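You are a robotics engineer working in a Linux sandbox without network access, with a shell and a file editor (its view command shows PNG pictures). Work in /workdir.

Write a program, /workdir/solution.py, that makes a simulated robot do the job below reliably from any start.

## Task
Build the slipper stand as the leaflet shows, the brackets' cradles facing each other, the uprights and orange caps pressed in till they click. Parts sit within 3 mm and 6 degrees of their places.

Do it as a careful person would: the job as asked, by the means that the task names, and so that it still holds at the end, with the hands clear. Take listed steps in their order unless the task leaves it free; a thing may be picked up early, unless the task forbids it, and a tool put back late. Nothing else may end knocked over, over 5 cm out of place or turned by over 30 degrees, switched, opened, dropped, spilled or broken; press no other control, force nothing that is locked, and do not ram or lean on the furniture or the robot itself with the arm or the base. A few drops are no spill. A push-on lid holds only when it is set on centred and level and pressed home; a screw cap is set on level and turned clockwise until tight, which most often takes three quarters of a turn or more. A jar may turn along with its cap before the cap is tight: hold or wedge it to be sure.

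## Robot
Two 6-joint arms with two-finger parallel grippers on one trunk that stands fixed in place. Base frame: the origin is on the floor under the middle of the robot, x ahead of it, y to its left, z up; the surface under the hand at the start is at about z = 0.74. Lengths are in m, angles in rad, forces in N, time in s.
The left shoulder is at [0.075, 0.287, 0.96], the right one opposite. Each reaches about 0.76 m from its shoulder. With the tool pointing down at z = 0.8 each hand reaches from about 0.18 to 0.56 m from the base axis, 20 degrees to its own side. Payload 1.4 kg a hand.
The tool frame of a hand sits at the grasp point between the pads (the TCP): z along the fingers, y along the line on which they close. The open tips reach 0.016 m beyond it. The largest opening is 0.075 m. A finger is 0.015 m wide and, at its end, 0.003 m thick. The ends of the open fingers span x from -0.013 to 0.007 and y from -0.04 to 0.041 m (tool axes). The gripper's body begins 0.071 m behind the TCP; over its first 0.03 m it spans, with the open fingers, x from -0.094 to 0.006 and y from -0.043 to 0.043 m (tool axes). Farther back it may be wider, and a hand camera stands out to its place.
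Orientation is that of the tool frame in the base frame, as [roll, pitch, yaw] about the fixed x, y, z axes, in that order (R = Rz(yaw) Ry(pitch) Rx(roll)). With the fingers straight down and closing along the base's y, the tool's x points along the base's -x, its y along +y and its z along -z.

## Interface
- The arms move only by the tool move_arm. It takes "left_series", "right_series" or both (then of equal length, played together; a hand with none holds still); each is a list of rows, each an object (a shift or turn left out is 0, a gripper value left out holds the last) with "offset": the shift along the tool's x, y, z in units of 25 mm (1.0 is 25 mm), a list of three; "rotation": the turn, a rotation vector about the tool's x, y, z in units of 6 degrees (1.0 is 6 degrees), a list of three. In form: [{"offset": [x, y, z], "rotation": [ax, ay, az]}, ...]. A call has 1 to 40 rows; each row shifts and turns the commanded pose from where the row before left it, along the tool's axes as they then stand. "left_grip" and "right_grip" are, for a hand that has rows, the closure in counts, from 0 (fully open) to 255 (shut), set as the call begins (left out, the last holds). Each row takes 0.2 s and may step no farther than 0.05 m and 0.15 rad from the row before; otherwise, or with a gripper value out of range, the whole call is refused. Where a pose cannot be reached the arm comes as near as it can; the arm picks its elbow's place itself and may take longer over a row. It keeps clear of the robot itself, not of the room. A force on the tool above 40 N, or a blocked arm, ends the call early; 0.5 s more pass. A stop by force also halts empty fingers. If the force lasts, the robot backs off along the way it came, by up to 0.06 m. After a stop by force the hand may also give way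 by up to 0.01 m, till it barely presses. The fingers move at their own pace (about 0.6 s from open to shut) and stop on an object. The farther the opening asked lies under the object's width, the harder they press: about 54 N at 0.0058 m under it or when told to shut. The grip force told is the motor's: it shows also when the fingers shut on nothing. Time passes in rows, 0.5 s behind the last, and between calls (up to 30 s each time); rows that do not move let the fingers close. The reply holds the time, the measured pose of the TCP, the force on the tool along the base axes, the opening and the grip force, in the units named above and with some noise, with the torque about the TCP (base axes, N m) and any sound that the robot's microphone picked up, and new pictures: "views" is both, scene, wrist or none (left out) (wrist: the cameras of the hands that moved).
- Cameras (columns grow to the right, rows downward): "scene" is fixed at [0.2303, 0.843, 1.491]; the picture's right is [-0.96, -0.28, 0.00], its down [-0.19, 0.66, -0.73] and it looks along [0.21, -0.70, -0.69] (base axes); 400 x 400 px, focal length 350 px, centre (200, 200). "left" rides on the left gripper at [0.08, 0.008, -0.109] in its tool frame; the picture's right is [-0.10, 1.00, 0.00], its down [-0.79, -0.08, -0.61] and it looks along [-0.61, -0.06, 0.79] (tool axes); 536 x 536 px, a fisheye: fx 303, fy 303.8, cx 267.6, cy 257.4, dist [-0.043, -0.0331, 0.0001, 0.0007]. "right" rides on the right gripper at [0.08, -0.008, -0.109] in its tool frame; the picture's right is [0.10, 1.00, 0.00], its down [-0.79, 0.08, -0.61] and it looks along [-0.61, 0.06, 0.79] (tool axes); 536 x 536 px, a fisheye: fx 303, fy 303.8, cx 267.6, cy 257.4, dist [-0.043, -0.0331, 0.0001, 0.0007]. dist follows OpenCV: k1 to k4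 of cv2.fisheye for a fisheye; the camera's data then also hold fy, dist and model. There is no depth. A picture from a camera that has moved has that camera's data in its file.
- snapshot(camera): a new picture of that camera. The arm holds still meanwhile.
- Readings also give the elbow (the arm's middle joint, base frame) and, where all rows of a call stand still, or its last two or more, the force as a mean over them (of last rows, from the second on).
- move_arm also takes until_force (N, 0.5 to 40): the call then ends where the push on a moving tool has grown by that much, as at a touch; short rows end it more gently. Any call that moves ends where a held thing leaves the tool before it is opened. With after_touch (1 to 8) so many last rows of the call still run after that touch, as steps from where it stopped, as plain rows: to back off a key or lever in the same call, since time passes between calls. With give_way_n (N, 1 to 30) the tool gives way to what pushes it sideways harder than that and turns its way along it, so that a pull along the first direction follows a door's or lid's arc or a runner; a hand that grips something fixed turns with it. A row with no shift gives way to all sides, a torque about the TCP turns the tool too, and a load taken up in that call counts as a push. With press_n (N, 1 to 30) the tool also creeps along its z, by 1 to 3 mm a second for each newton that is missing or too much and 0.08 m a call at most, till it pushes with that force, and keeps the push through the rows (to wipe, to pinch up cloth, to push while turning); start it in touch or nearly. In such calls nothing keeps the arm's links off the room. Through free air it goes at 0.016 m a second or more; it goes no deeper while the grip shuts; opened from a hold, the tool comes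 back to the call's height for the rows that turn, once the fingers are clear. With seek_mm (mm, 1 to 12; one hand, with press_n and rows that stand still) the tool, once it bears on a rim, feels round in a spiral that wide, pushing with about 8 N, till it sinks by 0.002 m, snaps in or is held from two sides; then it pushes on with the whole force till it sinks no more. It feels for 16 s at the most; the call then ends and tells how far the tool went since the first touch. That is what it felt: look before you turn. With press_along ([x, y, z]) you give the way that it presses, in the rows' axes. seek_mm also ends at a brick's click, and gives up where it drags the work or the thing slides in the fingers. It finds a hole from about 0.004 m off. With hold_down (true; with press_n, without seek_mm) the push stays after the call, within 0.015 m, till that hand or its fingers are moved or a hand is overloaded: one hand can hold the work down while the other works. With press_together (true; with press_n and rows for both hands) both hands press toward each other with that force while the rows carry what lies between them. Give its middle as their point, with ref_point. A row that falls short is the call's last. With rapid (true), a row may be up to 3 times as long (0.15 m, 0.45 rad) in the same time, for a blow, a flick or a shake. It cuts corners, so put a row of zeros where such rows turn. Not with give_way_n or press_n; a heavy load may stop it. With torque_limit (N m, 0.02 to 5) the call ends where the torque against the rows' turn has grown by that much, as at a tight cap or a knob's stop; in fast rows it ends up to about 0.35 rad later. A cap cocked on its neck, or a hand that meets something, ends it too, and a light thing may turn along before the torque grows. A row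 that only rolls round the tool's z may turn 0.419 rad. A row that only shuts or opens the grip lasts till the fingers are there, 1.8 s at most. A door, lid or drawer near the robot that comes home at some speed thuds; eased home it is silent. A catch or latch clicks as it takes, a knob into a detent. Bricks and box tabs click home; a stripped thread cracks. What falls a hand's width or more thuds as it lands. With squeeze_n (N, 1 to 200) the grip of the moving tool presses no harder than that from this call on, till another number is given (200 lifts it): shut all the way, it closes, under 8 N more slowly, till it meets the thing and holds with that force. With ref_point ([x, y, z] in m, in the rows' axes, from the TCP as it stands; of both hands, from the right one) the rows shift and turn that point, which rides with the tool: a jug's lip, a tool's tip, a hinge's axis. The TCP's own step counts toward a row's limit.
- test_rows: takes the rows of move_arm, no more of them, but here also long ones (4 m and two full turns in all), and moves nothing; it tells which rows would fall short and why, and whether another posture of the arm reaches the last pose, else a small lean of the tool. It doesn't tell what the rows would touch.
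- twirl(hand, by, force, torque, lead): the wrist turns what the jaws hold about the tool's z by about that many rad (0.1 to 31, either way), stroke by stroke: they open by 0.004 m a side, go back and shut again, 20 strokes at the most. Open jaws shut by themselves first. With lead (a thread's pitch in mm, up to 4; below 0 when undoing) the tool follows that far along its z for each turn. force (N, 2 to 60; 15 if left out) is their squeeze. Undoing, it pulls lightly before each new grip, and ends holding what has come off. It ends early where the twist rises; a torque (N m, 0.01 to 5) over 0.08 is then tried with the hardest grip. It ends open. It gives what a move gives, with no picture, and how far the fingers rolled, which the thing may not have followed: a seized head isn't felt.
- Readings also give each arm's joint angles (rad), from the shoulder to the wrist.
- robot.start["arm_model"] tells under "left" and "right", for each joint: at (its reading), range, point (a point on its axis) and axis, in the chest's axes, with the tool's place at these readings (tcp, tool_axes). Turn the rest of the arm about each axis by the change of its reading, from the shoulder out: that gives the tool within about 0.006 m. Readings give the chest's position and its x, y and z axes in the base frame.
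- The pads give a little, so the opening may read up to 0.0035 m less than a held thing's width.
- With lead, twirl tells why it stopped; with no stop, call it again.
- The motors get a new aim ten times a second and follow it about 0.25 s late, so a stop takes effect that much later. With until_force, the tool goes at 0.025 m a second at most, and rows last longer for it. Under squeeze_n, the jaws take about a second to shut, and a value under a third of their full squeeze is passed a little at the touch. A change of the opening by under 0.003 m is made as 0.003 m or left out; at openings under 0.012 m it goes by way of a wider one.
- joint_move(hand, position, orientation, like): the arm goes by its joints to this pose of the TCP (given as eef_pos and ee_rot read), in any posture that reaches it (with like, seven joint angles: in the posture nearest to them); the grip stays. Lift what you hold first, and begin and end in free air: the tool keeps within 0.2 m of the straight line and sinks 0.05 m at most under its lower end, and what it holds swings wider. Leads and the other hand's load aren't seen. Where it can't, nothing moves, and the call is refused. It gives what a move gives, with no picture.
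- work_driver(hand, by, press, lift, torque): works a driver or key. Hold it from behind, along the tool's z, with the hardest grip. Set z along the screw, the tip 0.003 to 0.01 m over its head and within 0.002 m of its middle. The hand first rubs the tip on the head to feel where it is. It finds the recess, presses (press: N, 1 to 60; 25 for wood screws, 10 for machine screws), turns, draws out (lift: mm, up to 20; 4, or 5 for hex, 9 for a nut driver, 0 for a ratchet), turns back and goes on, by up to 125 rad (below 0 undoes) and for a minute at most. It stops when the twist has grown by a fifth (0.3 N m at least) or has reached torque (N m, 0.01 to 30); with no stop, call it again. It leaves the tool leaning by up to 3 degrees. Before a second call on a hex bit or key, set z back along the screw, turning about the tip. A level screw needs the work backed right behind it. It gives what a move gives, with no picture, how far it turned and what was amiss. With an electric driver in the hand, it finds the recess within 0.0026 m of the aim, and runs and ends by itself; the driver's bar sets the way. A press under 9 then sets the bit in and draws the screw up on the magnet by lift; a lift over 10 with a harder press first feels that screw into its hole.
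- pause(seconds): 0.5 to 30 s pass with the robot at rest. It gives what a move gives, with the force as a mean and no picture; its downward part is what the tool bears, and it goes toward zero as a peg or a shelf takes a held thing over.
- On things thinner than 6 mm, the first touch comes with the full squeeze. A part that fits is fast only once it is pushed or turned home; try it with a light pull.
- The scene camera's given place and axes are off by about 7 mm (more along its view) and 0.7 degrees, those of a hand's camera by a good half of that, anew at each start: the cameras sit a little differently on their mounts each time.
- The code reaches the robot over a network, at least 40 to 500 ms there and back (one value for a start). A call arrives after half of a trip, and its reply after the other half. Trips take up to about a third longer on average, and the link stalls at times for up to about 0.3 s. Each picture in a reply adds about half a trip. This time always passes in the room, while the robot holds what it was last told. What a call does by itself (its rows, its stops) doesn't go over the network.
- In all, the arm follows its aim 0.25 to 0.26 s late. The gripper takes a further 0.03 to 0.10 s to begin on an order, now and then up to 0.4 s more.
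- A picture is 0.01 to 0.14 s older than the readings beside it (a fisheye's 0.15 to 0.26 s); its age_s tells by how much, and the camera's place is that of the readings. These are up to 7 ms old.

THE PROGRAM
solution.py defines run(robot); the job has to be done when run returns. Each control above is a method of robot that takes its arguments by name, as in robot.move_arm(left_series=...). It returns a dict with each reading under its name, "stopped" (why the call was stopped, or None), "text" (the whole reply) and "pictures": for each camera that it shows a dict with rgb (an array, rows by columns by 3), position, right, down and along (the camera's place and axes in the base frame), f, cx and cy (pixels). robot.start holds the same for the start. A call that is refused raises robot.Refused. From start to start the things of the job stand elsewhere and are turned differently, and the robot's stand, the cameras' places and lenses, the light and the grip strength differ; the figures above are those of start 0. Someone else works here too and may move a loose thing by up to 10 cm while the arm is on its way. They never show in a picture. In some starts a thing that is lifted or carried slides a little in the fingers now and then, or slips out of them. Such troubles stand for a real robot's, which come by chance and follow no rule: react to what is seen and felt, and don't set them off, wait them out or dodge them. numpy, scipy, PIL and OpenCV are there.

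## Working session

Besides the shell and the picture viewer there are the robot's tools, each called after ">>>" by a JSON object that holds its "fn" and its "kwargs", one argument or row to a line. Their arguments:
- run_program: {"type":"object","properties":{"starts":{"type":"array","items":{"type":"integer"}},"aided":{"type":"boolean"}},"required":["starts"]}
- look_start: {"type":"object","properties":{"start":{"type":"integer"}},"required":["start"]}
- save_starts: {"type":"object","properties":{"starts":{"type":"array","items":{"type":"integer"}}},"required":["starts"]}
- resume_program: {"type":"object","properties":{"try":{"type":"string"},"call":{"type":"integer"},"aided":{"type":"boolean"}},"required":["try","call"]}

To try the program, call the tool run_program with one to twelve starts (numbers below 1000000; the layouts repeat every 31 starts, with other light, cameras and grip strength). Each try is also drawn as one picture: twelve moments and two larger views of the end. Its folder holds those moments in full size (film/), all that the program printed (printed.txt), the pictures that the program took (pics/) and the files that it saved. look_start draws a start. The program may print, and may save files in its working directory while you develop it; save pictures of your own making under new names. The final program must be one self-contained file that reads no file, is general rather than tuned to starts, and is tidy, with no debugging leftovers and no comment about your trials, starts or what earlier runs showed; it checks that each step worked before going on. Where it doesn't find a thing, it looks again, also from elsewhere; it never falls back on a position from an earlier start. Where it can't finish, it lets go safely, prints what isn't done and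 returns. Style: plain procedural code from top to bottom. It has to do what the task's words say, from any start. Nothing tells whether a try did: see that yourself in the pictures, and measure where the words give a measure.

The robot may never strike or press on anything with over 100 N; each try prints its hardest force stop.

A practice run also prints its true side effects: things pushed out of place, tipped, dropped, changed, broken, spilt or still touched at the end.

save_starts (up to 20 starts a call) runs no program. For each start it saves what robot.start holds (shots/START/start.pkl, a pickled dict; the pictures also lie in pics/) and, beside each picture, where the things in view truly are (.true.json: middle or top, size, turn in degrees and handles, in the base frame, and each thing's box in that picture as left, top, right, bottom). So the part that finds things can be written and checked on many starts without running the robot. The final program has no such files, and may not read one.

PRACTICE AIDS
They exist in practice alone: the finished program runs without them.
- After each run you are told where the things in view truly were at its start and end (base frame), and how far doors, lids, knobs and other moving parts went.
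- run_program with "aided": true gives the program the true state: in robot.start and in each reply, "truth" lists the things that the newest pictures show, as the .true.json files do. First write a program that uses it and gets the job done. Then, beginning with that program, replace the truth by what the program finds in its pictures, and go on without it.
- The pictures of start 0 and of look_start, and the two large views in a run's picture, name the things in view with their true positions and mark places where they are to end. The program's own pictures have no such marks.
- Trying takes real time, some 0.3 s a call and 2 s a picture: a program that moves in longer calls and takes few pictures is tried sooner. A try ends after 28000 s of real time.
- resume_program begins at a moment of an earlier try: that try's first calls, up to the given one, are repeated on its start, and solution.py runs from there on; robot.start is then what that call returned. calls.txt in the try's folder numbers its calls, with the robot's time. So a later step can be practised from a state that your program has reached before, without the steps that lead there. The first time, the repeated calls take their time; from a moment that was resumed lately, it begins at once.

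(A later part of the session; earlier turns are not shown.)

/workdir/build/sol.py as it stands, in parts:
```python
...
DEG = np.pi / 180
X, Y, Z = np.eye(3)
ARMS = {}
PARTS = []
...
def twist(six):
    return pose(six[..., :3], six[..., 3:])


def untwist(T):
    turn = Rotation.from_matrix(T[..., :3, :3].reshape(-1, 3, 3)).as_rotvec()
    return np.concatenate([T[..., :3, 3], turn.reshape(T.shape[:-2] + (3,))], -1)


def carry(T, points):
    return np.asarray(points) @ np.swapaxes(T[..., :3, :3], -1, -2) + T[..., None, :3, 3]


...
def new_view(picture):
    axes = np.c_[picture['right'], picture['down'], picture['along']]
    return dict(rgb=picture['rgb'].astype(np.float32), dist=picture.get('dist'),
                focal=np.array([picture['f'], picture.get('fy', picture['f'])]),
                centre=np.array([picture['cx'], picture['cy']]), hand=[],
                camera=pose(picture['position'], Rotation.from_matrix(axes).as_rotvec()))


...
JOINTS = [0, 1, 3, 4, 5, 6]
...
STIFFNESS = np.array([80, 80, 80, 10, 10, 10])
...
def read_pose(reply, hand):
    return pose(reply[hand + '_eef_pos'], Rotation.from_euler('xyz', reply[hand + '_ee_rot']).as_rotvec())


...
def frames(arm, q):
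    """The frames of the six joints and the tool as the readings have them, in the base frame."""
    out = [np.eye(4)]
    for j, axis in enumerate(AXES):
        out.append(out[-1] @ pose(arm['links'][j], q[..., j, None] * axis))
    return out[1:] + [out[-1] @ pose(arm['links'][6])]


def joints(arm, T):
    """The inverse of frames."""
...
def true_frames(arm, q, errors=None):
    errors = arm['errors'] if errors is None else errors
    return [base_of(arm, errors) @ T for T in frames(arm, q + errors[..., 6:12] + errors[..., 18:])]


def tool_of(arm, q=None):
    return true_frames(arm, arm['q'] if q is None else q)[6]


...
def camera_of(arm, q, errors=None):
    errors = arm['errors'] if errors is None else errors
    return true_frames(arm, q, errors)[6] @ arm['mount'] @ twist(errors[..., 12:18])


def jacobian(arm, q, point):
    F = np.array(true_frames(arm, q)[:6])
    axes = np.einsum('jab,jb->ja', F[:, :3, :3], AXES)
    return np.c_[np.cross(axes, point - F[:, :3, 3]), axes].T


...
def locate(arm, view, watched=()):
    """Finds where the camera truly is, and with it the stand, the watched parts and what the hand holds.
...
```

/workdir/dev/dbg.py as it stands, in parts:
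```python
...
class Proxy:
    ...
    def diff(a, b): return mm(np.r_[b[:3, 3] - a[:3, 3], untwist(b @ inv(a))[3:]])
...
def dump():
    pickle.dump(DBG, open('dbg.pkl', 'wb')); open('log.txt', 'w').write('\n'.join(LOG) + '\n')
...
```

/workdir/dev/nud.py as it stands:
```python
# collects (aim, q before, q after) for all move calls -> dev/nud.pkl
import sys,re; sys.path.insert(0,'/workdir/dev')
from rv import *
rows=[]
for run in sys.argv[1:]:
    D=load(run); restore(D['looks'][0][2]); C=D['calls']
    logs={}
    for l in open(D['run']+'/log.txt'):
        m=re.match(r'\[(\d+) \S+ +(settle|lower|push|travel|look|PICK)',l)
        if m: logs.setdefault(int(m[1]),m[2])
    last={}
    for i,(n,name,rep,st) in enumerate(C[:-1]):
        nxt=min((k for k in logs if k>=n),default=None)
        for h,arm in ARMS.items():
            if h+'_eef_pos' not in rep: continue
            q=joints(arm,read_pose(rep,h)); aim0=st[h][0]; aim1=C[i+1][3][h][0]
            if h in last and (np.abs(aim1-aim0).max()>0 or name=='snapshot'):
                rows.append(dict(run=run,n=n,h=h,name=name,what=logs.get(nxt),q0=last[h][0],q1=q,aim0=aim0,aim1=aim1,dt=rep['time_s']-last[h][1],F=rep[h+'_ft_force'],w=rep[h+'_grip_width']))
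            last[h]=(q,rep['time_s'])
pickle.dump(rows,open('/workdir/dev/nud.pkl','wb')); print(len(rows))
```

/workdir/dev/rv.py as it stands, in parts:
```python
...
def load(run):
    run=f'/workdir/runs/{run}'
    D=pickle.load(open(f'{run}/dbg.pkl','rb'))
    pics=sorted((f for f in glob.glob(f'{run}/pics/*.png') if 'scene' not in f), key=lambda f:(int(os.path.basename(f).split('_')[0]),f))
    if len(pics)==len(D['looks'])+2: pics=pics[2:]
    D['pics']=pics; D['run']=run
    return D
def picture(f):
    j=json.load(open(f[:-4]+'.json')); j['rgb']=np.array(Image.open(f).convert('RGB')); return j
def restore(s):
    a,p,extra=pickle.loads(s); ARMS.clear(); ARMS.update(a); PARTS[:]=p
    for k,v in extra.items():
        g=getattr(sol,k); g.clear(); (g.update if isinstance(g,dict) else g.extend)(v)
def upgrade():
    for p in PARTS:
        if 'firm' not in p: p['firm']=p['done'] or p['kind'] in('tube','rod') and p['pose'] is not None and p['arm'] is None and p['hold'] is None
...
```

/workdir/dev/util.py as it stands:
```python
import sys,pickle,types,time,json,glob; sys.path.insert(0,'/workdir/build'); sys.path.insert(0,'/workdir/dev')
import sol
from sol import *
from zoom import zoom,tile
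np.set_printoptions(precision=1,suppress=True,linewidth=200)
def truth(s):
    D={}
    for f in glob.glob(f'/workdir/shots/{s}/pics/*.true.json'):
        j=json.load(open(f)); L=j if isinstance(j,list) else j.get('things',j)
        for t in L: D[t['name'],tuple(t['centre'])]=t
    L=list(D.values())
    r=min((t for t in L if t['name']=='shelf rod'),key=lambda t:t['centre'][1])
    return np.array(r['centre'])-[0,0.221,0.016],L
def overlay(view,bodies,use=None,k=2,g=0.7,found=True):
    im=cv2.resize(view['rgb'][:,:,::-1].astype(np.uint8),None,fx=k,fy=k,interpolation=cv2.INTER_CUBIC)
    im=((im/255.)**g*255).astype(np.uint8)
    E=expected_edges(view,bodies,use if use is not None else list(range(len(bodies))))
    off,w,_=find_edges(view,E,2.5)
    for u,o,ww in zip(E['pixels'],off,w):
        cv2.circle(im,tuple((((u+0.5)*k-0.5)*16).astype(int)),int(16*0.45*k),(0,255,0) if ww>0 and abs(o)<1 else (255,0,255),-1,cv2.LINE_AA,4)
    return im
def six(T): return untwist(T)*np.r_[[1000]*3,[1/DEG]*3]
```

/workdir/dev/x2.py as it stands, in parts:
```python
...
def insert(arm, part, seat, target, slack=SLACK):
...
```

View /workdir/v/a.png

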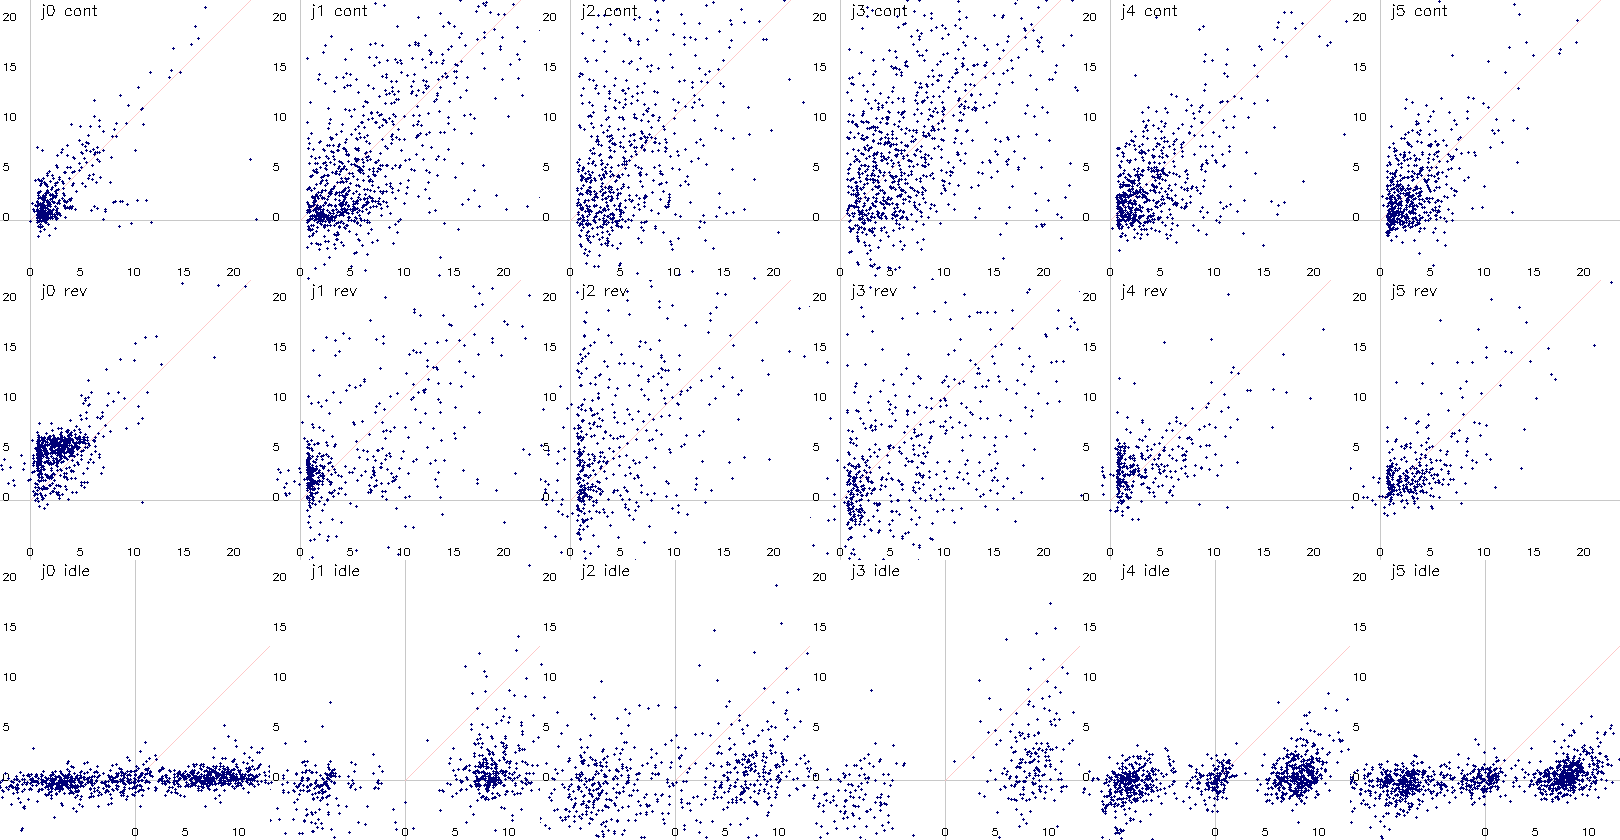

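```bash
cd /workdir; cat > dev/nud3.py <<'E'
import sys,re; sys.path.insert(0,'/workdir/dev')
from rv import *
np.set_printoptions(precision=2)
D=load('012_start30'); restore(D['looks'][0][2]); C=[c for c in D['calls'] if c[1]!='snapshot']
arm=ARMS['left']; sel=[c[2] for c in C if 25<c[0]<290]
Q=np.array([joints(arm,read_pose(r,'left')) for r in sel]); A=np.array([r['left_joint angles'] for r in sel])[:,JOINTS]
P=np.array([r['left_eef_pos']+r['left_ee_rot'] for r in sel])
print('inverse sd',np.diff(Q,axis=0).std(0)*707,'joint sd',np.diff(A,axis=0).std(0)*707,'pose',np.diff(P,axis=0).std(0)*707)
arm=ARMS['right']
Q=np.array([joints(arm,read_pose(r,'right')) for r in sel]); A=np.array([r['right_joint angles'] for r in sel])[:,JOINTS]
for j in range(6):
    s=np.sign(np.corrcoef(Q[:,j],A[:,j])[0,1]); d=Q[:,j]-s*A[:,j]; print(j,s,'%.2f +- %.2f  diff sd %.2f'%(d.mean()*1000,d.std()*1000,np.diff(d).std()*707))
E
python dev/nud3.py
```

```text
inverse sd [0.23 0.22 0.23 0.24 0.36 0.33] joint sd [0.   0.18 0.13 0.24 0.17 0.22] pose [0.03 0.03 0.02 0.24 0.23 0.24]
0 1.0 -0.03 +- 0.69  diff sd 0.60
1 1.0 0.20 +- 1.20  diff sd 1.15
2 1.0 -0.57 +- 2.32  diff sd 2.06
3 1.0 0.47 +- 1.71  diff sd 1.65
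4 1.0 -1570.94 +- 1.01  diff sd 0.93
5 1.0 -0.07 +- 0.87  diff sd 0.81
```

```bash
cd /workdir; cat >> dev/nud3.py <<'E'
sel=[c for c in C if 28<c[0]<56]
for c in sel:
    r=c[2]; q=joints(arm,read_pose(r,'right')); a=np.array(r['right_joint angles'])[JOINTS]-(0,0,0,0,np.pi/2,0)
    nx=[x for x in D['calls'] if x[0]==c[0]+1][0]
    print(c[0],'aim',(nx[3]['right'][0]*1000).round().astype(int),'joint',(a*1000).round().astype(int),'inv-joint',((q-a)*1000).round(1), 'dp',((read_pose(r,'right')[:3,3]-frames(arm,a)[6][:3,3])*1000).round(1))
E
python dev/nud3.py | tail -26
```

```text
3 1.0 0.47 +- 1.71  diff sd 1.65
4 1.0 -1570.94 +- 1.01  diff sd 0.93
5 1.0 -0.07 +- 0.87  diff sd 0.81
30 aim [ 646 1165  525  564  -32  -42] joint [ 639 1145  525  555  -16  -47] inv-joint [-0.5  1.6 -2.1  1.4  1.8  1.2] dp [ 0.4 -0.5 -0.4]
31 aim [ 665 1203  497  576  -36  -37] joint [ 656 1171  522  555  -19  -45] inv-joint [ 1.1  3.  -6.7  3.9  0.5  0.8] dp [-0.3  0.7  0.2]
33 aim [ 672 1224  534  523  -43  -27] joint [ 663 1210  529  541  -26  -38] inv-joint [ 0.1  3.1 -9.5  6.1  0.3 -0.7] dp [0.2 0.2 0.9]
34 aim [ 672 1177  534  516  -10  -26] joint [ 663 1211  515  545  -21  -38] inv-joint [ 0.5  1.7 -1.   0.9  0.3 -0.1] dp [-0.3  0.2 -0.8]
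35 aim [ 672 1169  534  513  -10  -22] joint [ 663 1211  518  539  -21  -33] inv-joint [ 0.9 -3.7  7.1 -4.8 -0.3 -0.1] dp [-0.4  0.5  0.3]
36 aim [ 672 1162  534  513  -10  -49] joint [ 663 1206  525  534  -21  -37] inv-joint [ 1.2 -2.6  7.5 -3.3  0.1  0.8] dp [-0.8  0.4 -0.8]
37 aim [ 672 1154  534  513  -10  -49] joint [ 663 1206  490  541  -21  -37] inv-joint [ 0.9 -0.3  2.2 -1.4 -1.3 -0.5] dp [-0.6  0.6 -0.5]
38 aim [ 672 1154  547  566  -10  -49] joint [ 665 1197  532  559  -23  -40] inv-joint [-0.9  0.6  0.3 -1.3 -0.2  0.3] dp [ 0.4 -0.3 -0.3]
40 aim [ 654 1242  495  493  -45  -19] joint [ 658 1204  527  525  -28  -33] inv-joint [ 0.9 -1.4  1.2  1.   0.4  0.3] dp [-0.6  0.3  0.2]
41 aim [ 652 1253  494  470  -49  -15] joint [ 658 1232  496  510  -32  -31] inv-joint [ 0.   3.  -5.8  2.8 -0.9 -1.5] dp [ 0.1  0.2 -0.1]
42 aim [ 651 1209  494  540  -51  -14] joint [ 656 1232  494  517  -33  -26] inv-joint [ 0.8 -2.5  7.6 -5.1 -0.7  0.6] dp [-0.5  0.5 -0.7]
43 aim [ 650 1202  494  546  -51  -14] joint [ 656 1230  499  517  -33  -24] inv-joint [ 0.7 -0.5  0.5 -1.   0.  -0.9] dp [-0.1  0.4  0.3]
44 aim [ 650 1200  494  549  -51  -14] joint [ 656 1216  469  546  -35  -24] inv-joint [-0.2 -0.5  4.8 -2.2  1.  -1.1] dp [-0.  -0.5 -1.3]
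45 aim [ 650 1257  501  513  -51  -14] joint [ 654 1230  478  553  -35  -24] inv-joint [ 1.  -0.1  0.5  0.8 -1.3 -1.3] dp [-0.7  0.5 -0.2]
46 aim [ 650 1268  501  491  -51  -44] joint [ 653 1248  478  532  -37  -28] inv-joint [ 0.3  0.5 -0.6  1.2  0.2 -0.8] dp [-0.2 -0.  -0.3]
47 aim [ 650 1274  504  485  -51  -45] joint [ 653 1250  494  517  -37  -30] inv-joint [ 0.5  0.7 -1.9  1.4  1.2  1.9] dp [-0.1  0.2  0.1]
48 aim [ 650 1279  510  478  -51  -47] joint [ 653 1262  501  506  -39  -35] inv-joint [  0.2   6.7 -14.3   8.8   1.5   0.6] dp [0.2 0.  0. ]
49 aim [ 650 1295  515  471  -52  -50] joint [ 653 1271  489  510  -40  -37] inv-joint [-0.4  1.9 -5.2  1.6 -1.1 -0.2] dp [0.4 0.2 0.6]
50 aim [ 650 1300  519  463  -56  -53] joint [ 653 1272  487  508  -40  -37] inv-joint [-0.3  1.2 -1.8 -0.2 -1.1 -0.1] dp [ 0.2  0.1 -0.1]
51 aim [ 654 1340  528  600  -36  -38] joint [ 654 1276  485  511  -40  -37] inv-joint [-0.3  2.  -5.   4.4 -2.   0.3] dp [-0.2  0.   0. ]
52 aim [ 656 1377  543  666  -33  -38] joint [ 654 1276  490  511  -42  -37] inv-joint [-0.1 -0.6  2.1 -0.1 -1.7  0.2] dp [-0.4  0.  -0.4]
53 aim [ 655 1273  491  508  -43  -38] joint [ 653 1267  482  515  -40  -37] inv-joint [ 0.2 -1.6  3.1 -3.2 -0.8  0.4] dp [-0.   0.4  0.3]
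55 aim [ 654 1383  535  689  -30  -38] joint [ 654 1278  489  515  -40  -35] inv-joint [ 0.1  1.8 -4.8  2.3 -1.  -0.6] dp [0.1 0.3 0.4]
```

```bash
cd /workdir; sed -i "s/q=joints(arm,read_pose(rep,h)); aim0/q=np.array(rep[h+'_joint angles'])[JOINTS]*(1,1,1,1,1,1)-(0,0,0,0,np.pi\/2,0); aim0/" dev/nud.py
python - <<'E'
import sys; sys.path.insert(0,'/workdir/dev')
from rv import *
D=load('012_start30'); restore(D['looks'][0][2]); r=D['calls'][20][2]
for h in ARMS: print(h,(joints(ARMS[h],read_pose(r,h))*1000).round(),r[h+'_joint angles'])
S=pickle.load(open('/workdir/shots/30/start.pkl','rb')); print(S['arm_model']['left']['axis'],S['arm_model']['right']['axis']); print(S['arm_model']['left']['range'])
E
```

```text
left [ 452. -309. 1760. 1202.    5.   -4.] [-0.454, -0.311, 0.0, 1.761, 1.203, 1.567, 0.003]
right [-195.  311. 2272. -337.   -0.  -22.] [-0.195, 0.311, 0.0, 2.272, -0.337, 1.569, -0.023]
[[0.0, 0.0, -1.0], [0.7288, 0.6847, 0.0], [0.0, 0.0, 0.0], [0.7288, 0.6847, 0.0], [0.7288, 0.6847, 0.0], [0.6845, -0.7287, 0.0222], [-0.0272, 0.005, 0.9996]] [[0.0, 0.0, 1.0], [0.7996, 0.6006, 0.0], [0.0, 0.0, 0.0], [0.7996, 0.6006, 0.0], [0.7996, 0.6006, 0.0], [-0.6006, 0.7996, 0.0002], [-0.0043, -0.003, -1.0]]
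[[-2.58309, 3.01942], [-1.53589, 2.05949], [0.0, 0.0], [0.03491, 3.05433], [-1.53589, 1.53589], [0.03491, 3.10669], [-2.05949, 2.05949]]
```

```bash
cd /workdir; sed -i "s/q=np.array(rep\[h+'_joint angles'\])\[JOINTS\]\*(1,1,1,1,1,1)-(0,0,0,0,np.pi\/2,0); aim0/q=(np.array(rep[h+'_joint angles'])[JOINTS]-(0,0,0,0,np.pi\/2,0))*((-1,1,1,1,-1,-1) if h=='left' else 1); aim0/" dev/nud.py; grep -n "joint angles" dev/nud.py | cut -c1-200
python dev/nud.py 012_start30 012_start1 012_start14 012_start27 012_start8 012_start11 010_start8 010_start27 010_start30; python dev/nud2.py
```

```text
16:            q=(np.array(rep[h+'_joint angles'])[JOINTS]-(0,0,0,0,np.pi/2,0))*((-1,1,1,1,-1,-1) if h=='left' else 1); aim0=st[h][0]; aim1=C[i+1][3][h][0]
4751
0 0 375 0-2: -0.4+-1.4 2-4: -0.5+-1.7 4-8: 0.4+-2.7 8-20: -0.5+-4.4
1 0 974 0-2: -0.2+-3.2 2-4: -1.7+-3.6 4-8: -2.4+-4.3 8-20: -0.8+-5.8
2 0 767 0-2: 0.1+-3.9 2-4: -0.6+-4.5 4-8: -0.2+-5.3 8-20: -1.0+-7.0
3 0 1071 0-2: 0.8+-4.0 2-4: 0.6+-4.6 4-8: -0.6+-5.1 8-20: -1.2+-5.8
4 0 666 0-2: 0.0+-2.1 2-4: -0.7+-2.8 4-8: -1.4+-3.5 8-20: -3.3+-5.3
5 0 551 0-2: -0.5+-2.1 2-4: -1.1+-3.0 4-8: -1.7+-3.5 8-20: -2.0+-4.2
0 1 661 0-2: 3.2+-1.8 2-4: 2.0+-1.6 4-8: 0.6+-2.3 8-20: 1.6+-3.9
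1 1 512 0-2: 0.9+-2.6 2-4: -0.1+-3.4 4-8: -2.6+-5.0 8-20: -3.9+-6.0
2 1 585 0-2: 1.8+-4.5 2-4: -0.4+-5.1 4-8: 1.2+-6.1 8-20: -0.2+-7.3
3 1 608 0-2: 0.0+-4.7 2-4: -1.0+-3.6 4-8: -3.5+-5.4 8-20: -5.2+-6.4
4 1 381 0-2: 1.8+-2.2 2-4: 0.4+-2.2 4-8: -2.1+-3.0 8-20: -4.0+-4.9
5 1 366 0-2: 0.5+-1.8 2-4: -0.7+-2.0 4-8: -2.3+-2.9 8-20: -2.5+-4.7
0 2 1038 idle sd 1.1
1 2 588 idle sd 2.8
2 2 722 idle sd 3.5
3 2 395 idle sd 4.2
4 2 1027 idle sd 1.6
5 2 1157 idle sd 1.4
```

View /workdir/v/a.png

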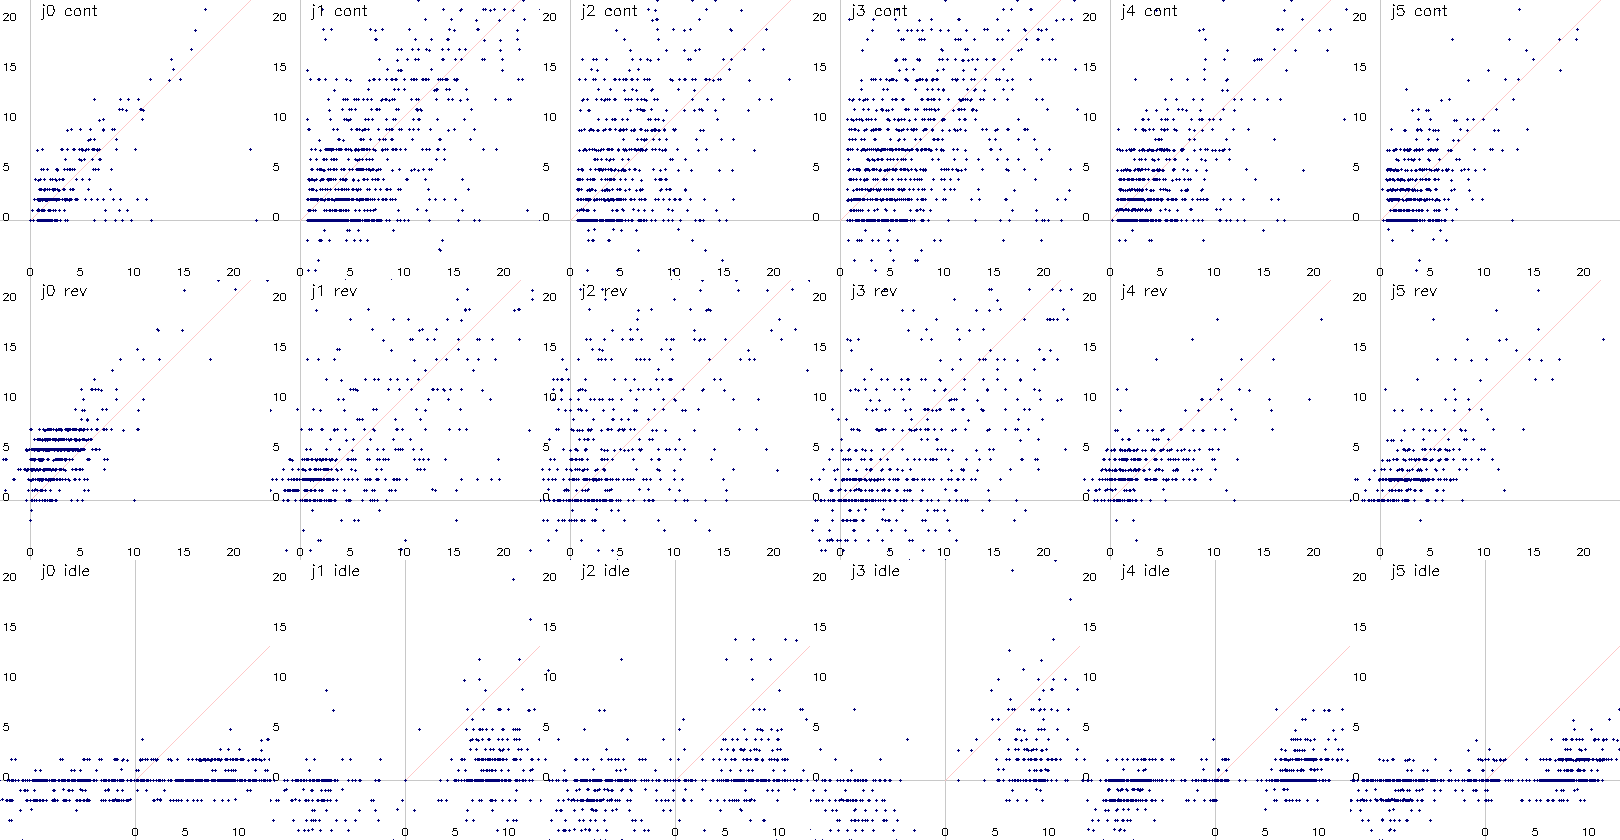

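```bash
cd /workdir; cat > dev/nud3.py <<'E'
import sys,re; sys.path.insert(0,'/workdir/dev')
from rv import *
D=load(sys.argv[1]); restore(D['looks'][0][2]); C=[c for c in D['calls'] if c[1]!='snapshot']; h=sys.argv[2]
arm=ARMS[h]; arm['errors']*=0; arm['board']=np.eye(4)
I=lambda v:' '.join('%4d'%x for x in np.round(np.asarray(v)*1000))
for c in C:
    if not int(sys.argv[3])<=c[0]<=int(sys.argv[4]): continue
    r=c[2]; a=(np.array(r[h+'_joint angles'])[JOINTS]-(0,0,0,0,np.pi/2,0))*((-1,1,1,1,-1,-1) if h=='left' else 1)
    nx=[x for x in D['calls'] if x[0]==c[0]+1][0]; aim=nx[3][h][0]
    J=jacobian(arm,a,frames(arm,a)[6][:3,3]); tau=J.T@np.r_[r[h+'_ft_force'],r[h+'_ft_torque']]
    print(c[0],'t%.1f'%r['time_s'],'q',I(a),'| lag',I(aim-a),'| ft lag',I(-tau/STIFFNESS),'| tip',I(frames(arm,a)[6][:3,3]))
E
python dev/nud3.py 012_start30 right 29 53;  python dev/nud3.py 012_start30 right 117 146
```

```text
30 t110.9 q  639 1145  525  555  -16  -47 | lag    7   20    0    9  -16    5 | ft lag    5  -15  -23 -177  -15   -2 | tip  601  102  923
31 t112.5 q  656 1171  522  555  -19  -45 | lag    9   32  -25   21  -18    8 | ft lag   -4  -12  -19 -153    4    1 | tip  593  112  908
33 t115.0 q  663 1210  529  541  -26  -38 | lag    9   14    5  -18  -18   11 | ft lag    1   -8  -17 -146   -7    3 | tip  588  116  881
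34 t116.0 q  663 1211  515  545  -21  -38 | lag    9  -34   19  -29   11   12 | ft lag    3    4   13  120   -6   11 | tip  590  116  886
35 t117.1 q  663 1211  518  539  -21  -33 | lag    9  -42   16  -26   11   11 | ft lag   -4    4   15  143   10    3 | tip  590  117  886
36 t118.1 q  663 1206  525  534  -21  -37 | lag    9  -44    9  -21   11  -12 | ft lag    4  -25  -15  -40   -3   -3 | tip  591  117  887
37 t119.2 q  663 1206  490  541  -21  -37 | lag    9  -52   44  -28   11  -12 | ft lag    3    5   13  127   -4    0 | tip  594  119  900
38 t120.2 q  665 1197  532  559  -23  -40 | lag    7  -43   15    7   13   -9 | ft lag   -5  -19  -12  -35    8   -8 | tip  585  115  886
40 t122.5 q  658 1204  527  525  -28  -33 | lag   -4   38  -32  -32  -17   14 | ft lag   -6   -6  -16 -146    9    1 | tip  593  116  889
41 t123.5 q  658 1232  496  510  -32  -31 | lag   -6   21   -2  -40  -17   16 | ft lag   -1   -7  -17 -162   -1   -3 | tip  597  120  885
42 t124.5 q  656 1232  494  517  -33  -26 | lag   -5  -23    0   23  -18   12 | ft lag    7   11   19  158  -18    8 | tip  597  119  885
43 t125.6 q  656 1230  499  517  -33  -24 | lag   -6  -28   -5   29  -18   10 | ft lag  -16    5   15  140   21   -1 | tip  596  118  884
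44 t126.7 q  656 1216  469  546  -35  -24 | lag   -6  -16   25    3  -16   10 | ft lag   -8  -11  -13  -94    9    0 | tip  596  119  901
45 t127.7 q  654 1230  478  553  -35  -24 | lag   -4   27   23  -40  -16   10 | ft lag   -5    5    1  -11    4   -3 | tip  594  116  887
46 t128.8 q  653 1248  478  532  -37  -28 | lag   -3   20   23  -41  -14  -16 | ft lag  -12   13   10   49   21  -13 | tip  597  117  879
47 t129.9 q  653 1250  494  517  -37  -30 | lag   -3   24   10  -32  -14  -15 | ft lag    5    4    6   54  -13    0 | tip  597  117  873
48 t131.0 q  653 1262  501  506  -39  -35 | lag   -3   17    9  -28  -12  -12 | ft lag  -10   -8  -15 -127   20  -13 | tip  596  117  864
49 t132.1 q  653 1271  489  510  -40  -37 | lag   -3   24   26  -39  -12  -13 | ft lag   -3   38   21   41    3   -5 | tip  597  117  862
50 t133.1 q  653 1272  487  508  -40  -37 | lag   -3   28   32  -45  -17  -16 | ft lag   -7   71   45  138   11  -12 | tip  597  117  863
51 t134.3 q  654 1276  485  511  -40  -37 | lag    0   64   43   89    3   -1 | ft lag    1   94   64  235   -5    0 | tip  596  117  861
52 t135.6 q  654 1276  490  511  -42  -37 | lag    2  101   53  155    8   -1 | ft lag    0  102   63  184    6   -2 | tip  595  117  859
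53 t137.2 q  653 1267  482  515  -40  -37 | lag    2    6    9   -7   -3   -1 | ft lag   -1    2   -2  -32    1   -4 | tip  597  117  867
118 t246.5 q  216  782  984  833   33   31 | lag    8   26  -22   19   12   15 | ft lag    1  -18  -30 -190    3    7 | tip  593 -187  930
120 t248.1 q  216  806  983  829   31   33 | lag   11   22   23  -36   14   16 | ft lag    2    6    4    4   -4    7 | tip  593 -187  918
121 t249.2 q  216  819  984  822   33   33 | lag   12   13   22  -41   12   17 | ft lag    2    1   -4  -40   -5    5 | tip  594 -187  912
122 t250.4 q  218  815  974  803   33   42 | lag   10  -32  -11  -30   12   13 | ft lag   -1  -11  -10  -47    3    7 | tip  600 -184  919
123 t251.4 q  218  815  972  817   33   42 | lag   10  -34   22   22   13   13 | ft lag    5    5   19  153  -10    4 | tip  597 -185  918
124 t252.4 q  218  815  977  827   33   42 | lag   10  -36   20   18   16   13 | ft lag    2    3   13  107    1    1 | tip  594 -185  916
125 t253.4 q  218  813  977  826   33   42 | lag   10  -38  -21  -24   18   13 | ft lag    2  -22  -14  -30    3    5 | tip  594 -185  917
127 t255.2 q  218  817  977  820   35   42 | lag   10   24   16  -28   16   13 | ft lag   11    2   -4  -47  -28   12 | tip  596 -185  915
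128 t256.4 q  213  819  979  813   36   42 | lag    0   22   18  -31   16   13 | ft lag   -1    7    3   -8    4    3 | tip  597 -188  914
129 t257.5 q  218  819  979  810   40   45 | lag    7   22   22  -31   12   13 | ft lag   -2    7   -1  -42    6    5 | tip  597 -186  914
130 t258.5 q  218  819  979  810   35   45 | lag    7   22   25  -31  -11   15 | ft lag    2    2   -3  -40  -10    8 | tip  597 -185  914
131 t259.5 q  218  820  984  813   40   49 | lag    7   21   22   15   11   11 | ft lag    6    5    0  -23  -11    4 | tip  596 -186  912
132 t260.7 q  218  817  974  817   40   52 | lag    7  -32  -13   11   11    9 | ft lag   -1  -22  -19  -72    6    4 | tip  597 -186  916
133 t261.8 q  220  819  976  817   40   52 | lag    5  -34   29  -34   11    9 | ft lag    5   11   23  153   -8    5 | tip  596 -185  915
134 t262.8 q  220  819  991  808   40   52 | lag    5  -34   27  -37   11    9 | ft lag   -1    9   19  130    5    2 | tip  595 -185  910
135 t263.8 q  220  819 1004  785   40   52 | lag    5  -34   27  -34   11    9 | ft lag    5   18   27  155  -12    8 | tip  597 -184  908
136 t264.8 q  220  819 1011  780   42   52 | lag    5  -34   33  -42    9    9 | ft lag    1   11   24  162   -2    4 | tip  597 -185  906
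137 t265.8 q  220  819 1025  766   42   52 | lag    5  -34   31  -41    9    9 | ft lag    3   10   19  122   -5    1 | tip  597 -185  903
138 t266.9 q  220  819 1033  756   42   52 | lag    5  -34   36  -44    9    9 | ft lag   -4   14   22  132   10   -1 | tip  597 -185  901
139 t267.9 q  220  819 1042  745   42   52 | lag    5  -34   39  -47    9    9 | ft lag    1   10   21  140   -6    5 | tip  597 -185  899
140 t268.9 q  220  819 1052  735   42   52 | lag    5  -34   42  -50    9    9 | ft lag    0   11   17  100    1   -1 | tip  597 -185  896
141 t269.9 q  220  815 1080  707   43   52 | lag    5  -30   26  -35    8    9 | ft lag   10   20   28  153  -23    9 | tip  597 -185  891
142 t271.0 q  220  815 1087  700   45   56 | lag    5   22   32  -42    6    5 | ft lag    3   33   20   27   -4    5 | tip  597 -185  889
143 t272.0 q  220  815 1087  698   47   58 | lag    5   28   37  -48    4    3 | ft lag    0   44   31   77   -1    0 | tip  597 -185  890
144 t273.0 q  220  817 1087  698   47   59 | lag    5   31   41  -56    4    2 | ft lag    2   42   25   22  -12    3 | tip  597 -185  889
145 t274.2 q  218  817 1089  700   43   59 | lag    3   58   41   58   -3    1 | ft lag   -3   54   39  108   -3    2 | tip  596 -186  888
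146 t275.4 q  216  820 1089  702   42   61 | lag    4   84   54   92   -8   -1 | ft lag  -11   83   57  136   24  -10 | tip  596 -187  886
```

```bash
cd /workdir; python - <<'E'
import pickle,numpy as np
A=pickle.load(open('/workdir/dev/nud.pkl','rb'))
I=lambda v:' '.join('%4d'%x for x in np.round(np.asarray(v)*1000))
S=[r for r in A if r['what']=='settle' and r['name']=='move_arm']
an=[]
for r in S:
    dq=r['q1']-r['q0']; lag=r['aim1']-r['q1']; da=r['aim1']-r['aim0']
    bad=(np.abs(dq)>0.008)&(dq*lag<0)&(np.abs(lag)>0.012)
    r['bad']=bad.any()
    if bad.any(): an.append(r)
print(len(an),len(S))
q2=np.array([r['q1'][2] for r in S]); b=np.array([r['bad'] for r in S])
for lo,hi in((0,.5),(.5,.6),(.6,.8),(.8,1.1),(1.1,1.5),(1.5,2),(2,3)):
    m=(q2>lo)&(q2<=hi); 
    E=np.array([(r['q1']-r['q0'])[2] for r,k in zip(S,m) if k and r['aim1'][2]==r['aim0'][2]])
    print(lo,hi,m.sum(),'%.2f'%b[m].mean(),'idle j2 rms %.1f'%(np.sqrt((E**2).mean())*1000))
for r in an[::6]: print(r['run'][4:],r['n'],'q',I(r['q0'][1:4]),'dq',I(r['q1']-r['q0']),'da',I(r['aim1']-r['aim0']),'lag',I(r['aim1']-r['q1']))
E
```

```text
151 2074
0 0.5 133 0.57 idle j2 rms 35.7
0.5 0.6 72 0.19 idle j2 rms 14.7
0.6 0.8 187 0.10 idle j2 rms 8.0
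0.8 1.1 742 0.02 idle j2 rms 4.4
1.1 1.5 406 0.00 idle j2 rms 3.0
1.5 2 320 0.08 idle j2 rms 2.5
2 3 214 0.00 idle j2 rms 2.6
start30 34 q 1210  529  541 dq    0    1  -14    4    5    0 da    0  -47    0   -8   34    1 lag    9  -34   19  -29   11   12
start30 541 q  876  665 1194 dq    7   14  -11   24    7    5 da    6   21    9   50    7    5 lag   10    1   59   -1   16   18
start30 557 q 1093  351 1417 dq   21  -11  -96   -2   47   12 da   37  -12 -176    0   86   41 lag    6  -49   31  -37   23   16
start30 569 q 1075  386 1403 dq   -7  -33   29   -7    5   -3 da  -16  -57  -11    0   36   -1 lag   -7  -24  -39   40   17  -13
start30 584 q 1047  377 1429 dq   -5   28  -31  -19  -10  -11 da  -18    8    0  -21   -4   -4 lag   -6    9   15  -38  -15   -9
start30 871 q  995  456 1372 dq    5   45  -14   12   10   -5 da    9   28    0    0   37   -4 lag    7    5   23    5   13  -17
start1 345 q 1110  319 1370 dq    0   38  -28   38    7  -12 da    5   70   -1    0  -22  -18 lag    9   -7  -12  -14  -46   -4
start1 365 q 1162  222 1375 dq    1  -14  101  -29   -9   -1 da    0  100   11   84   -8    0 lag   -5   25   -3   33  -50    5
start1 379 q 1210  234 1384 dq   -5  -42   37  -28    0   -2 da  -11  -31   -8   34   -7  -14 lag   -6  -18  -59   87  -28   -8
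start1 404 q 1101  253 1457 dq    0  -49  105  -49    2    1 da    0    0    0   24   -9   20 lag    3   89 -148  131  -33   18
start1 415 q 1063  332 1386 dq    2  -56   73  -26   -2    0 da    2   -4    0   29  -13    5 lag    8   19 -102   57  -59   26
start1 436 q 1000  431 1372 dq   -2   -5  -26  -37  -10    1 da   -3   43   -8  -81   -3    1 lag   -9   57  -55   21  -60   29
start1 458 q  997  501 1471 dq    0   -6  -45  -75    0    4 da    0  -49  -22 -164   -9    0 lag    7   -1  -26   20  -61   18
start1 487 q  979  476 1466 dq   -4  -10  -48  -78   -2    0 da   -3    0   -2 -187   -4    1 lag  -12   26  -44   25  -61   24
start1 517 q  997  585 1443 dq    1 -100   22  -21    0    0 da    0  -52  -26   16   -3    0 lag    8   42 -112   77  -49    5
start1 548 q  145 1780 1035 dq  -26    2    2   17  -12   -1 da  -52   21    4   18  -34    3 lag   15   39   14  303 -252   51
start1 588 q  169 1780 1045 dq    0   -5   11  -14    0    0 da   -2  -11    0   18    0    0 lag  -10   -3  -36   47  -49   16
start1 639 q  168 1752 1089 dq   45   87   47 -206  -42   19 da   65  130   98 -266  -48   20 lag    8   45  -24   23  -64   16
start1 664 q  216 1885  803 dq    0   -8   26  -32   -4    0 da    0  -11   24   16   -3    0 lag   -8   -8  -16   57  -54  -10
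start14 179 q  962  859  644 dq    0   -7   12   -9    0    0 da    0    0    4    0    0    0 lag   -3  -15   24   27    0  -14
start14 690 q  846 1080  457 dq   -5   -5   13   -8    0    0 da  -14    0    7    0    0    0 lag  -10  -18   15   23  -11   -3
start11 184 q  932  757 1016 dq    0   10  -38    9   -4    2 da    0    0  -10  -47  -15    0 lag   -2    6   28  -46  -13    0
start11 209 q 1100  340 1274 dq    2   54  -15   28    4    0 da    0   97   27   61   13    0 lag   -4   -9   90  -17    9    9
start11 230 q 1058  510 1166 dq    0    7  -13   -9    0    0 da    0    0    0  -68    0    0 lag    4   -8   48  -35  -14    3
start11 487 q 1051  681  726 dq    0   -2   28   -3    0   -2 da    0    0   35   30    0    0 lag    9   42  -13   16   13   18
start30 162 q 1037  738 1018 dq    0    7  -45   -7    0    0 da    0    0  -52  -46    0    0 lag    8   13   15  -28   15   -4
```

```bash
cd /workdir; cat > dev/play.py <<'E'
import sys,re; sys.path.insert(0,'/workdir/dev')
from rv import *
np.set_printoptions(precision=2)
def collect(run):
    D=load(run); L=D['looks']; out=[]; S=[pickle.loads(l[2]) for l in L]
    sh={}
    for l in open(D['run']+'/log.txt'):
        m=re.match(r'\[(\d+) \S+ look \S+ \S+ (\S+)',l)
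        if m: sh[int(m[1])]=float(m[2])
    for k in range(len(L)):
        restore(L[k][2]); arm=ARMS[L[k][1]]; n=L[k][0]
        if sh[n]<0.75: out.append(None); continue
        # posterior of this look = state saved with the next call
        v=new_view(picture(D['pics'][k])); arm['doubt']=arm['doubt']+np.diag(np.pad(np.full(6,0.006),(18,0))**2)
        upgrade(); ok=locate(arm,v,[PARTS[i-1] for i in L[k][3]])
        rep=[c for c in D['calls'] if c[0]<n and c[1]!='snapshot'][-1][2]; h=arm['hand']
        out.append(dict(n=n,h=h,q=arm['q'],aim=arm['aim'],e=arm['errors'],F=rep[h+'_ft_force'],arm={a:b for a,b in arm.items() if a!='held'},held=arm['held'] is not None,share=v['share']) if ok else None)
    return out
for run in sys.argv[1:]:
    pickle.dump(collect(run),open(f'/workdir/dev/play_{run}.pkl','wb'))
E
time (python dev/play.py 010_start8 010_start30 012_start8 & python dev/play.py 010_start27 012_start27 012_start11; wait)
```

```text
real	1m2.080s
user	1m41.911s
sys	0m1.621s
```

```bash
cd /workdir; cat > dev/play2.py <<'E'
import sys,re; sys.path.insert(0,'/workdir/dev')
from rv import *
np.set_printoptions(precision=2)
pairs=[]
for f in sorted(glob.glob('/workdir/dev/play_*.pkl')):
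    P=pickle.load(open(f,'rb'))
    for a,b in zip(P,P[1:]):
        if a and b and a['h']==b['h'] and norm(a['q']-b['q'])<0.35 and a['q'][2]>0.6:
            arm=b['arm']; Ta=true_frames(arm,b['q'],a['e'])[6]@arm['mount']@twist(a['e'][12:18]); Tb=camera_of(arm,b['q'],b['e'])
            p=tool_of(arm)[:3,3]+0.05*tool_of(arm)[:3,2]; M=Tb@inv(Ta)
            y=np.r_[carry(M,[p])[0]-p,untwist(M)[3:]*0.15]; J=jacobian(arm,b['q'],p)*np.r_[1,1,1,.15,.15,.15][:,None]
            pairs.append((f[18:-4]+b['h'][0],y,J,a['aim']-a['q'],b['aim']-b['q']))
print(len(pairs))
def reg(pairs,feats,show=True):
    Y=np.concatenate([p[1] for p in pairs]); X=np.vstack([np.hstack([p[2]*(f(p[4])-f(p[3])) for f in feats]) for p in pairs])
    w=np.ones(len(Y))
    for _ in range(5):
        c=np.linalg.solve(X.T@(w[:,None]*X)+1e-4*np.eye(X.shape[1]),X.T@(w*Y)); r=Y-X@c; w=1/(1+(r/0.001)**2)
    mad=lambda v:1480*np.median(np.abs(v.reshape(-1,6)),axis=0)
    print(c.reshape(-1,6)*1000,'sd before',mad(Y),'after',mad(r))
for t0 in (0.002,0.005,0.01): reg(pairs,[lambda l:np.tanh(l/t0)])
reg(pairs,[lambda l:l/0.02])
reg(pairs,[lambda l:np.tanh(l/0.003),lambda l:l/0.02])
for name in sorted(set(p[0] for p in pairs)):
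    s=[p for p in pairs if p[0]==name]
    if len(s)>12: print(name,len(s),end=' '); reg(s,[lambda l:np.tanh(l/0.003)])
E
python dev/play2.py
```

```text
190
[[-2.61 -1.48 -0.91 -1.35 -1.78 -1.1 ]] sd before [0.83 1.08 1.12 0.3  0.44 0.46] after [0.69 0.69 0.75 0.24 0.31 0.26]
[[-3.53 -1.54 -0.91 -1.43 -1.99 -1.24]] sd before [0.83 1.08 1.12 0.3  0.44 0.46] after [0.62 0.68 0.75 0.22 0.3  0.24]
[[-5.3  -1.62 -0.96 -1.54 -2.28 -1.51]] sd before [0.83 1.08 1.12 0.3  0.44 0.46] after [0.57 0.75 0.71 0.21 0.3  0.26]
[[-8.72 -1.01 -0.74 -1.17 -2.44 -1.9 ]] sd before [0.83 1.08 1.12 0.3  0.44 0.46] after [0.65 0.87 0.61 0.22 0.33 0.25]
[[-1.19  0.01 -0.58 -0.7  -0.1  -0.45]
 [-5.55 -1.02 -0.25 -0.64 -2.3  -1.17]] sd before [0.83 1.08 1.12 0.3  0.44 0.46] after [0.61 0.73 0.65 0.21 0.31 0.24]
010_start27r 20 [[-3.32 -1.83 -0.31 -1.07 -1.52 -1.4 ]] sd before [0.76 0.74 1.74 0.25 0.46 0.57] after [0.58 0.33 0.34 0.17 0.21 0.12]
010_start30r 22 [[-3.17 -2.15 -0.93 -1.25 -1.18 -0.26]] sd before [0.68 0.52 1.43 0.24 0.55 0.18] after [0.17 0.38 0.28 0.14 0.2  0.15]
010_start8r 16 [[-2.78 -2.47  1.28 -1.86 -2.01 -1.14]] sd before [1.33 1.78 1.86 0.68 0.4  0.56] after [0.75 0.74 0.43 0.49 0.48 0.32]
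012_start11l 46 [[-1.15 -1.   -2.   -2.25 -2.17 -1.1 ]] sd before [0.82 1.09 1.29 0.25 0.51 0.37] after [0.71 0.9  1.16 0.22 0.48 0.31]
012_start27l 38 [[-2.28 -1.32 -0.85 -1.22 -1.14 -1.41]] sd before [0.61 0.98 0.71 0.24 0.32 0.45] after [0.42 0.7  0.4  0.15 0.25 0.16]
012_start8l 19 [[-3.41 -2.29 -0.46 -2.37 -2.46 -1.34]] sd before [0.96 2.28 1.73 0.49 0.48 0.82] after [0.63 0.76 0.79 0.25 0.32 0.33]
```

```bash
cd /workdir; cat > dev/play3.py <<'E'
import sys,re; sys.path.insert(0,'/workdir/dev')
from rv import *
from scipy.optimize import least_squares
np.set_printoptions(precision=2)
pairs=[]; H={}
for f in sorted(glob.glob('/workdir/dev/play_*.pkl')):
    P=pickle.load(open(f,'rb')); run=f[18:-4]; D=load(run); restore(D['looks'][0][2]); C=D['calls']
    for h in ARMS:
        H[run,h]=[(c[0],joints(ARMS[h],read_pose(c[2],h)),x[3][h][0]) for c,x in zip(C,C[1:]) if c[1]!='snapshot']
    for a,b in zip(P,P[1:]):
        if a and b and a['h']==b['h'] and norm(a['q']-b['q'])<0.35 and a['q'][2]>0.7:
            arm=b['arm']; Ta=true_frames(arm,b['q'],a['e'])[6]@arm['mount']@twist(a['e'][12:18]); Tb=camera_of(arm,b['q'],b['e'])
            p=tool_of(arm)[:3,3]+0.05*tool_of(arm)[:3,2]; M=Tb@inv(Ta)
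            y=np.r_[carry(M,[p])[0]-p,untwist(M)[3:]*0.15]; J=jacobian(arm,b['q'],p)*np.r_[1,1,1,.15,.15,.15][:,None]
            pairs.append(((run,b['h']),y,J,a['n'],b['n']))
def states(key,b,mix,t0):
    p=np.zeros(6); out={}; last=None; ns=[];ps=[]
    for n,q,aim in H[key]:
        s=np.tanh((aim-q)/t0)
        if last is not None: p=np.where(np.abs(q-last).max()>0.15,np.sign(aim-q)*b,np.clip(p+q-last,-b,b))
        last=q; ns.append(n); ps.append((1-mix)*p+mix*b*s)
    return np.array(ns),np.array(ps)
def resid(x,mix,t0=0.005):
    S={k:states(k,np.abs(x[:6])/1000,mix,t0) for k in H}; R=[]
    for key,y,J,na,nb in pairs:
        ns,ps=S[key]; R.append(y+J@(ps[np.searchsorted(ns,nb)-1]-ps[np.searchsorted(ns,na)-1]))
    return np.concatenate(R)*1000
for mix in (0,0.5,1):
    s=least_squares(resid,[3,2,1,1.5,2,1.2],loss='cauchy',args=(mix,),diff_step=0.03); r=s.fun.reshape(-1,6)
    print(mix,s.x,'cost %.1f'%s.cost,1.48*np.median(np.abs(r),axis=0),np.percentile(norm(r[:,:2],axis=1),[50,75,90]))
r=resid(np.zeros(6),0).reshape(-1,6); print(np.percentile(norm(r[:,:2],axis=1),[50,75,90]))
E
python dev/play3.py
```

```text
0 [2.86 1.59 0.13 0.36 1.99 0.98] cost 147.1 [0.61 0.54 0.89 0.25 0.32 0.22] [0.71 1.21 1.93]
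0.5 [3.08 1.72 0.57 0.94 2.1  1.25] cost 131.9 [0.63 0.51 0.74 0.23 0.3  0.23] [0.68 1.23 1.79]
1 [3.51 1.59 0.72 1.27 2.04 1.24] cost 137.1 [0.62 0.65 0.73 0.22 0.29 0.22] [0.76 1.36 1.92]
[1.24 2.04 2.73]
```

```bash
cd /workdir; cat > dev/fuse.py <<'E'
import sys,re; sys.path.insert(0,'/workdir/dev')
from rv import *
np.set_printoptions(precision=2)
for run in ('012_start30','012_start11','012_start1'):
    D=load(run); restore(D['looks'][0][2]); R=[];P=[];dj=[]
    for a in ARMS.values(): a['errors']=a['errors']*0; a['board']=np.eye(4)
    C=[c for c in D['calls'] if c[1]!='snapshot']
    for c0,c in zip(C,C[1:]):
        for h,arm in ARMS.items():
            r=c[2]
            if r[h+'_joint angles']==c0[2][h+'_joint angles']: continue
            a=(np.array(r[h+'_joint angles'])[JOINTS]-(0,0,0,0,np.pi/2,0))*((-1,1,1,1,-1,-1) if h=='left' else 1)
            a=np.round(a/(0.1*DEG))*0.1*DEG
            T=frames(arm,a)[6]; M=read_pose(r,h); J=jacobian(arm,a,T[:3,3])
            R.append(np.r_[M[:3,3]-T[:3,3],untwist(M@inv(T))[3:]]); P.append(np.diag(J@J.T)*(0.1*DEG)**2/12)
    R=np.array(R)*1000; print(run,'mean',R.mean(0),'sd',R.std(0),'quantisation alone',np.sqrt(np.mean(P,0))*1000)
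    cr=[]
    for k,(n,h,s,w) in enumerate(D['looks']):
        r=[c for c in C if c[0]<n][-1][2]; j=json.load(open(D['pics'][k][:-4]+'.json')); j['rgb']=np.zeros((2,2,3))
        T=new_view(j)['camera']@inv(ARMS[h]['mount']); M=read_pose(r,h)
        cr.append(np.r_[T[:3,3]-M[:3,3],untwist(T@inv(M))[3:]])
    cr=np.array(cr)*1000; print('  snapshot - reply: mean',cr.mean(0),'sd',cr.std(0),'pct of |dp|',np.percentile(norm(cr[:,:3],axis=1),[25,50,75,90,98]))
E
python dev/fuse.py
```

```text
012_start30 mean [0.09 0.01 0.   0.02 0.03 0.02] sd [0.24 0.26 0.29 0.82 0.98 0.97] quantisation alone [0.18 0.23 0.27 0.63 0.79 0.71]
  snapshot - reply: mean [ 0.66 -0.42  0.15  0.19  1.42 -0.56] sd [0.46 0.45 0.47 2.19 2.16 1.68] pct of |dp| [0.8  1.07 1.27 1.47 2.09]
012_start11 mean [-0.1  -0.02 -0.04  0.02 -0.02  0.  ] sd [0.25 0.27 0.32 0.78 1.04 0.99] quantisation alone [0.19 0.25 0.29 0.57 0.83 0.71]
  snapshot - reply: mean [ 0.23 -0.08 -0.01  0.2   0.05  0.26] sd [0.63 0.47 0.35 0.82 1.28 0.67] pct of |dp| [0.32 0.59 1.05 1.41 1.87]
012_start1 mean [-0.   -0.11 -0.24  0.09 -0.03  0.07] sd [0.25 0.25 0.33 0.84 1.02 1.01] quantisation alone [0.2  0.22 0.28 0.62 0.8  0.71]
  snapshot - reply: mean [-0.17  0.37  0.37  0.19  0.28 -0.35] sd [0.79 0.44 0.75 1.73 2.26 1.13] pct of |dp| [0.58 0.99 1.38 1.63 2.52]
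```

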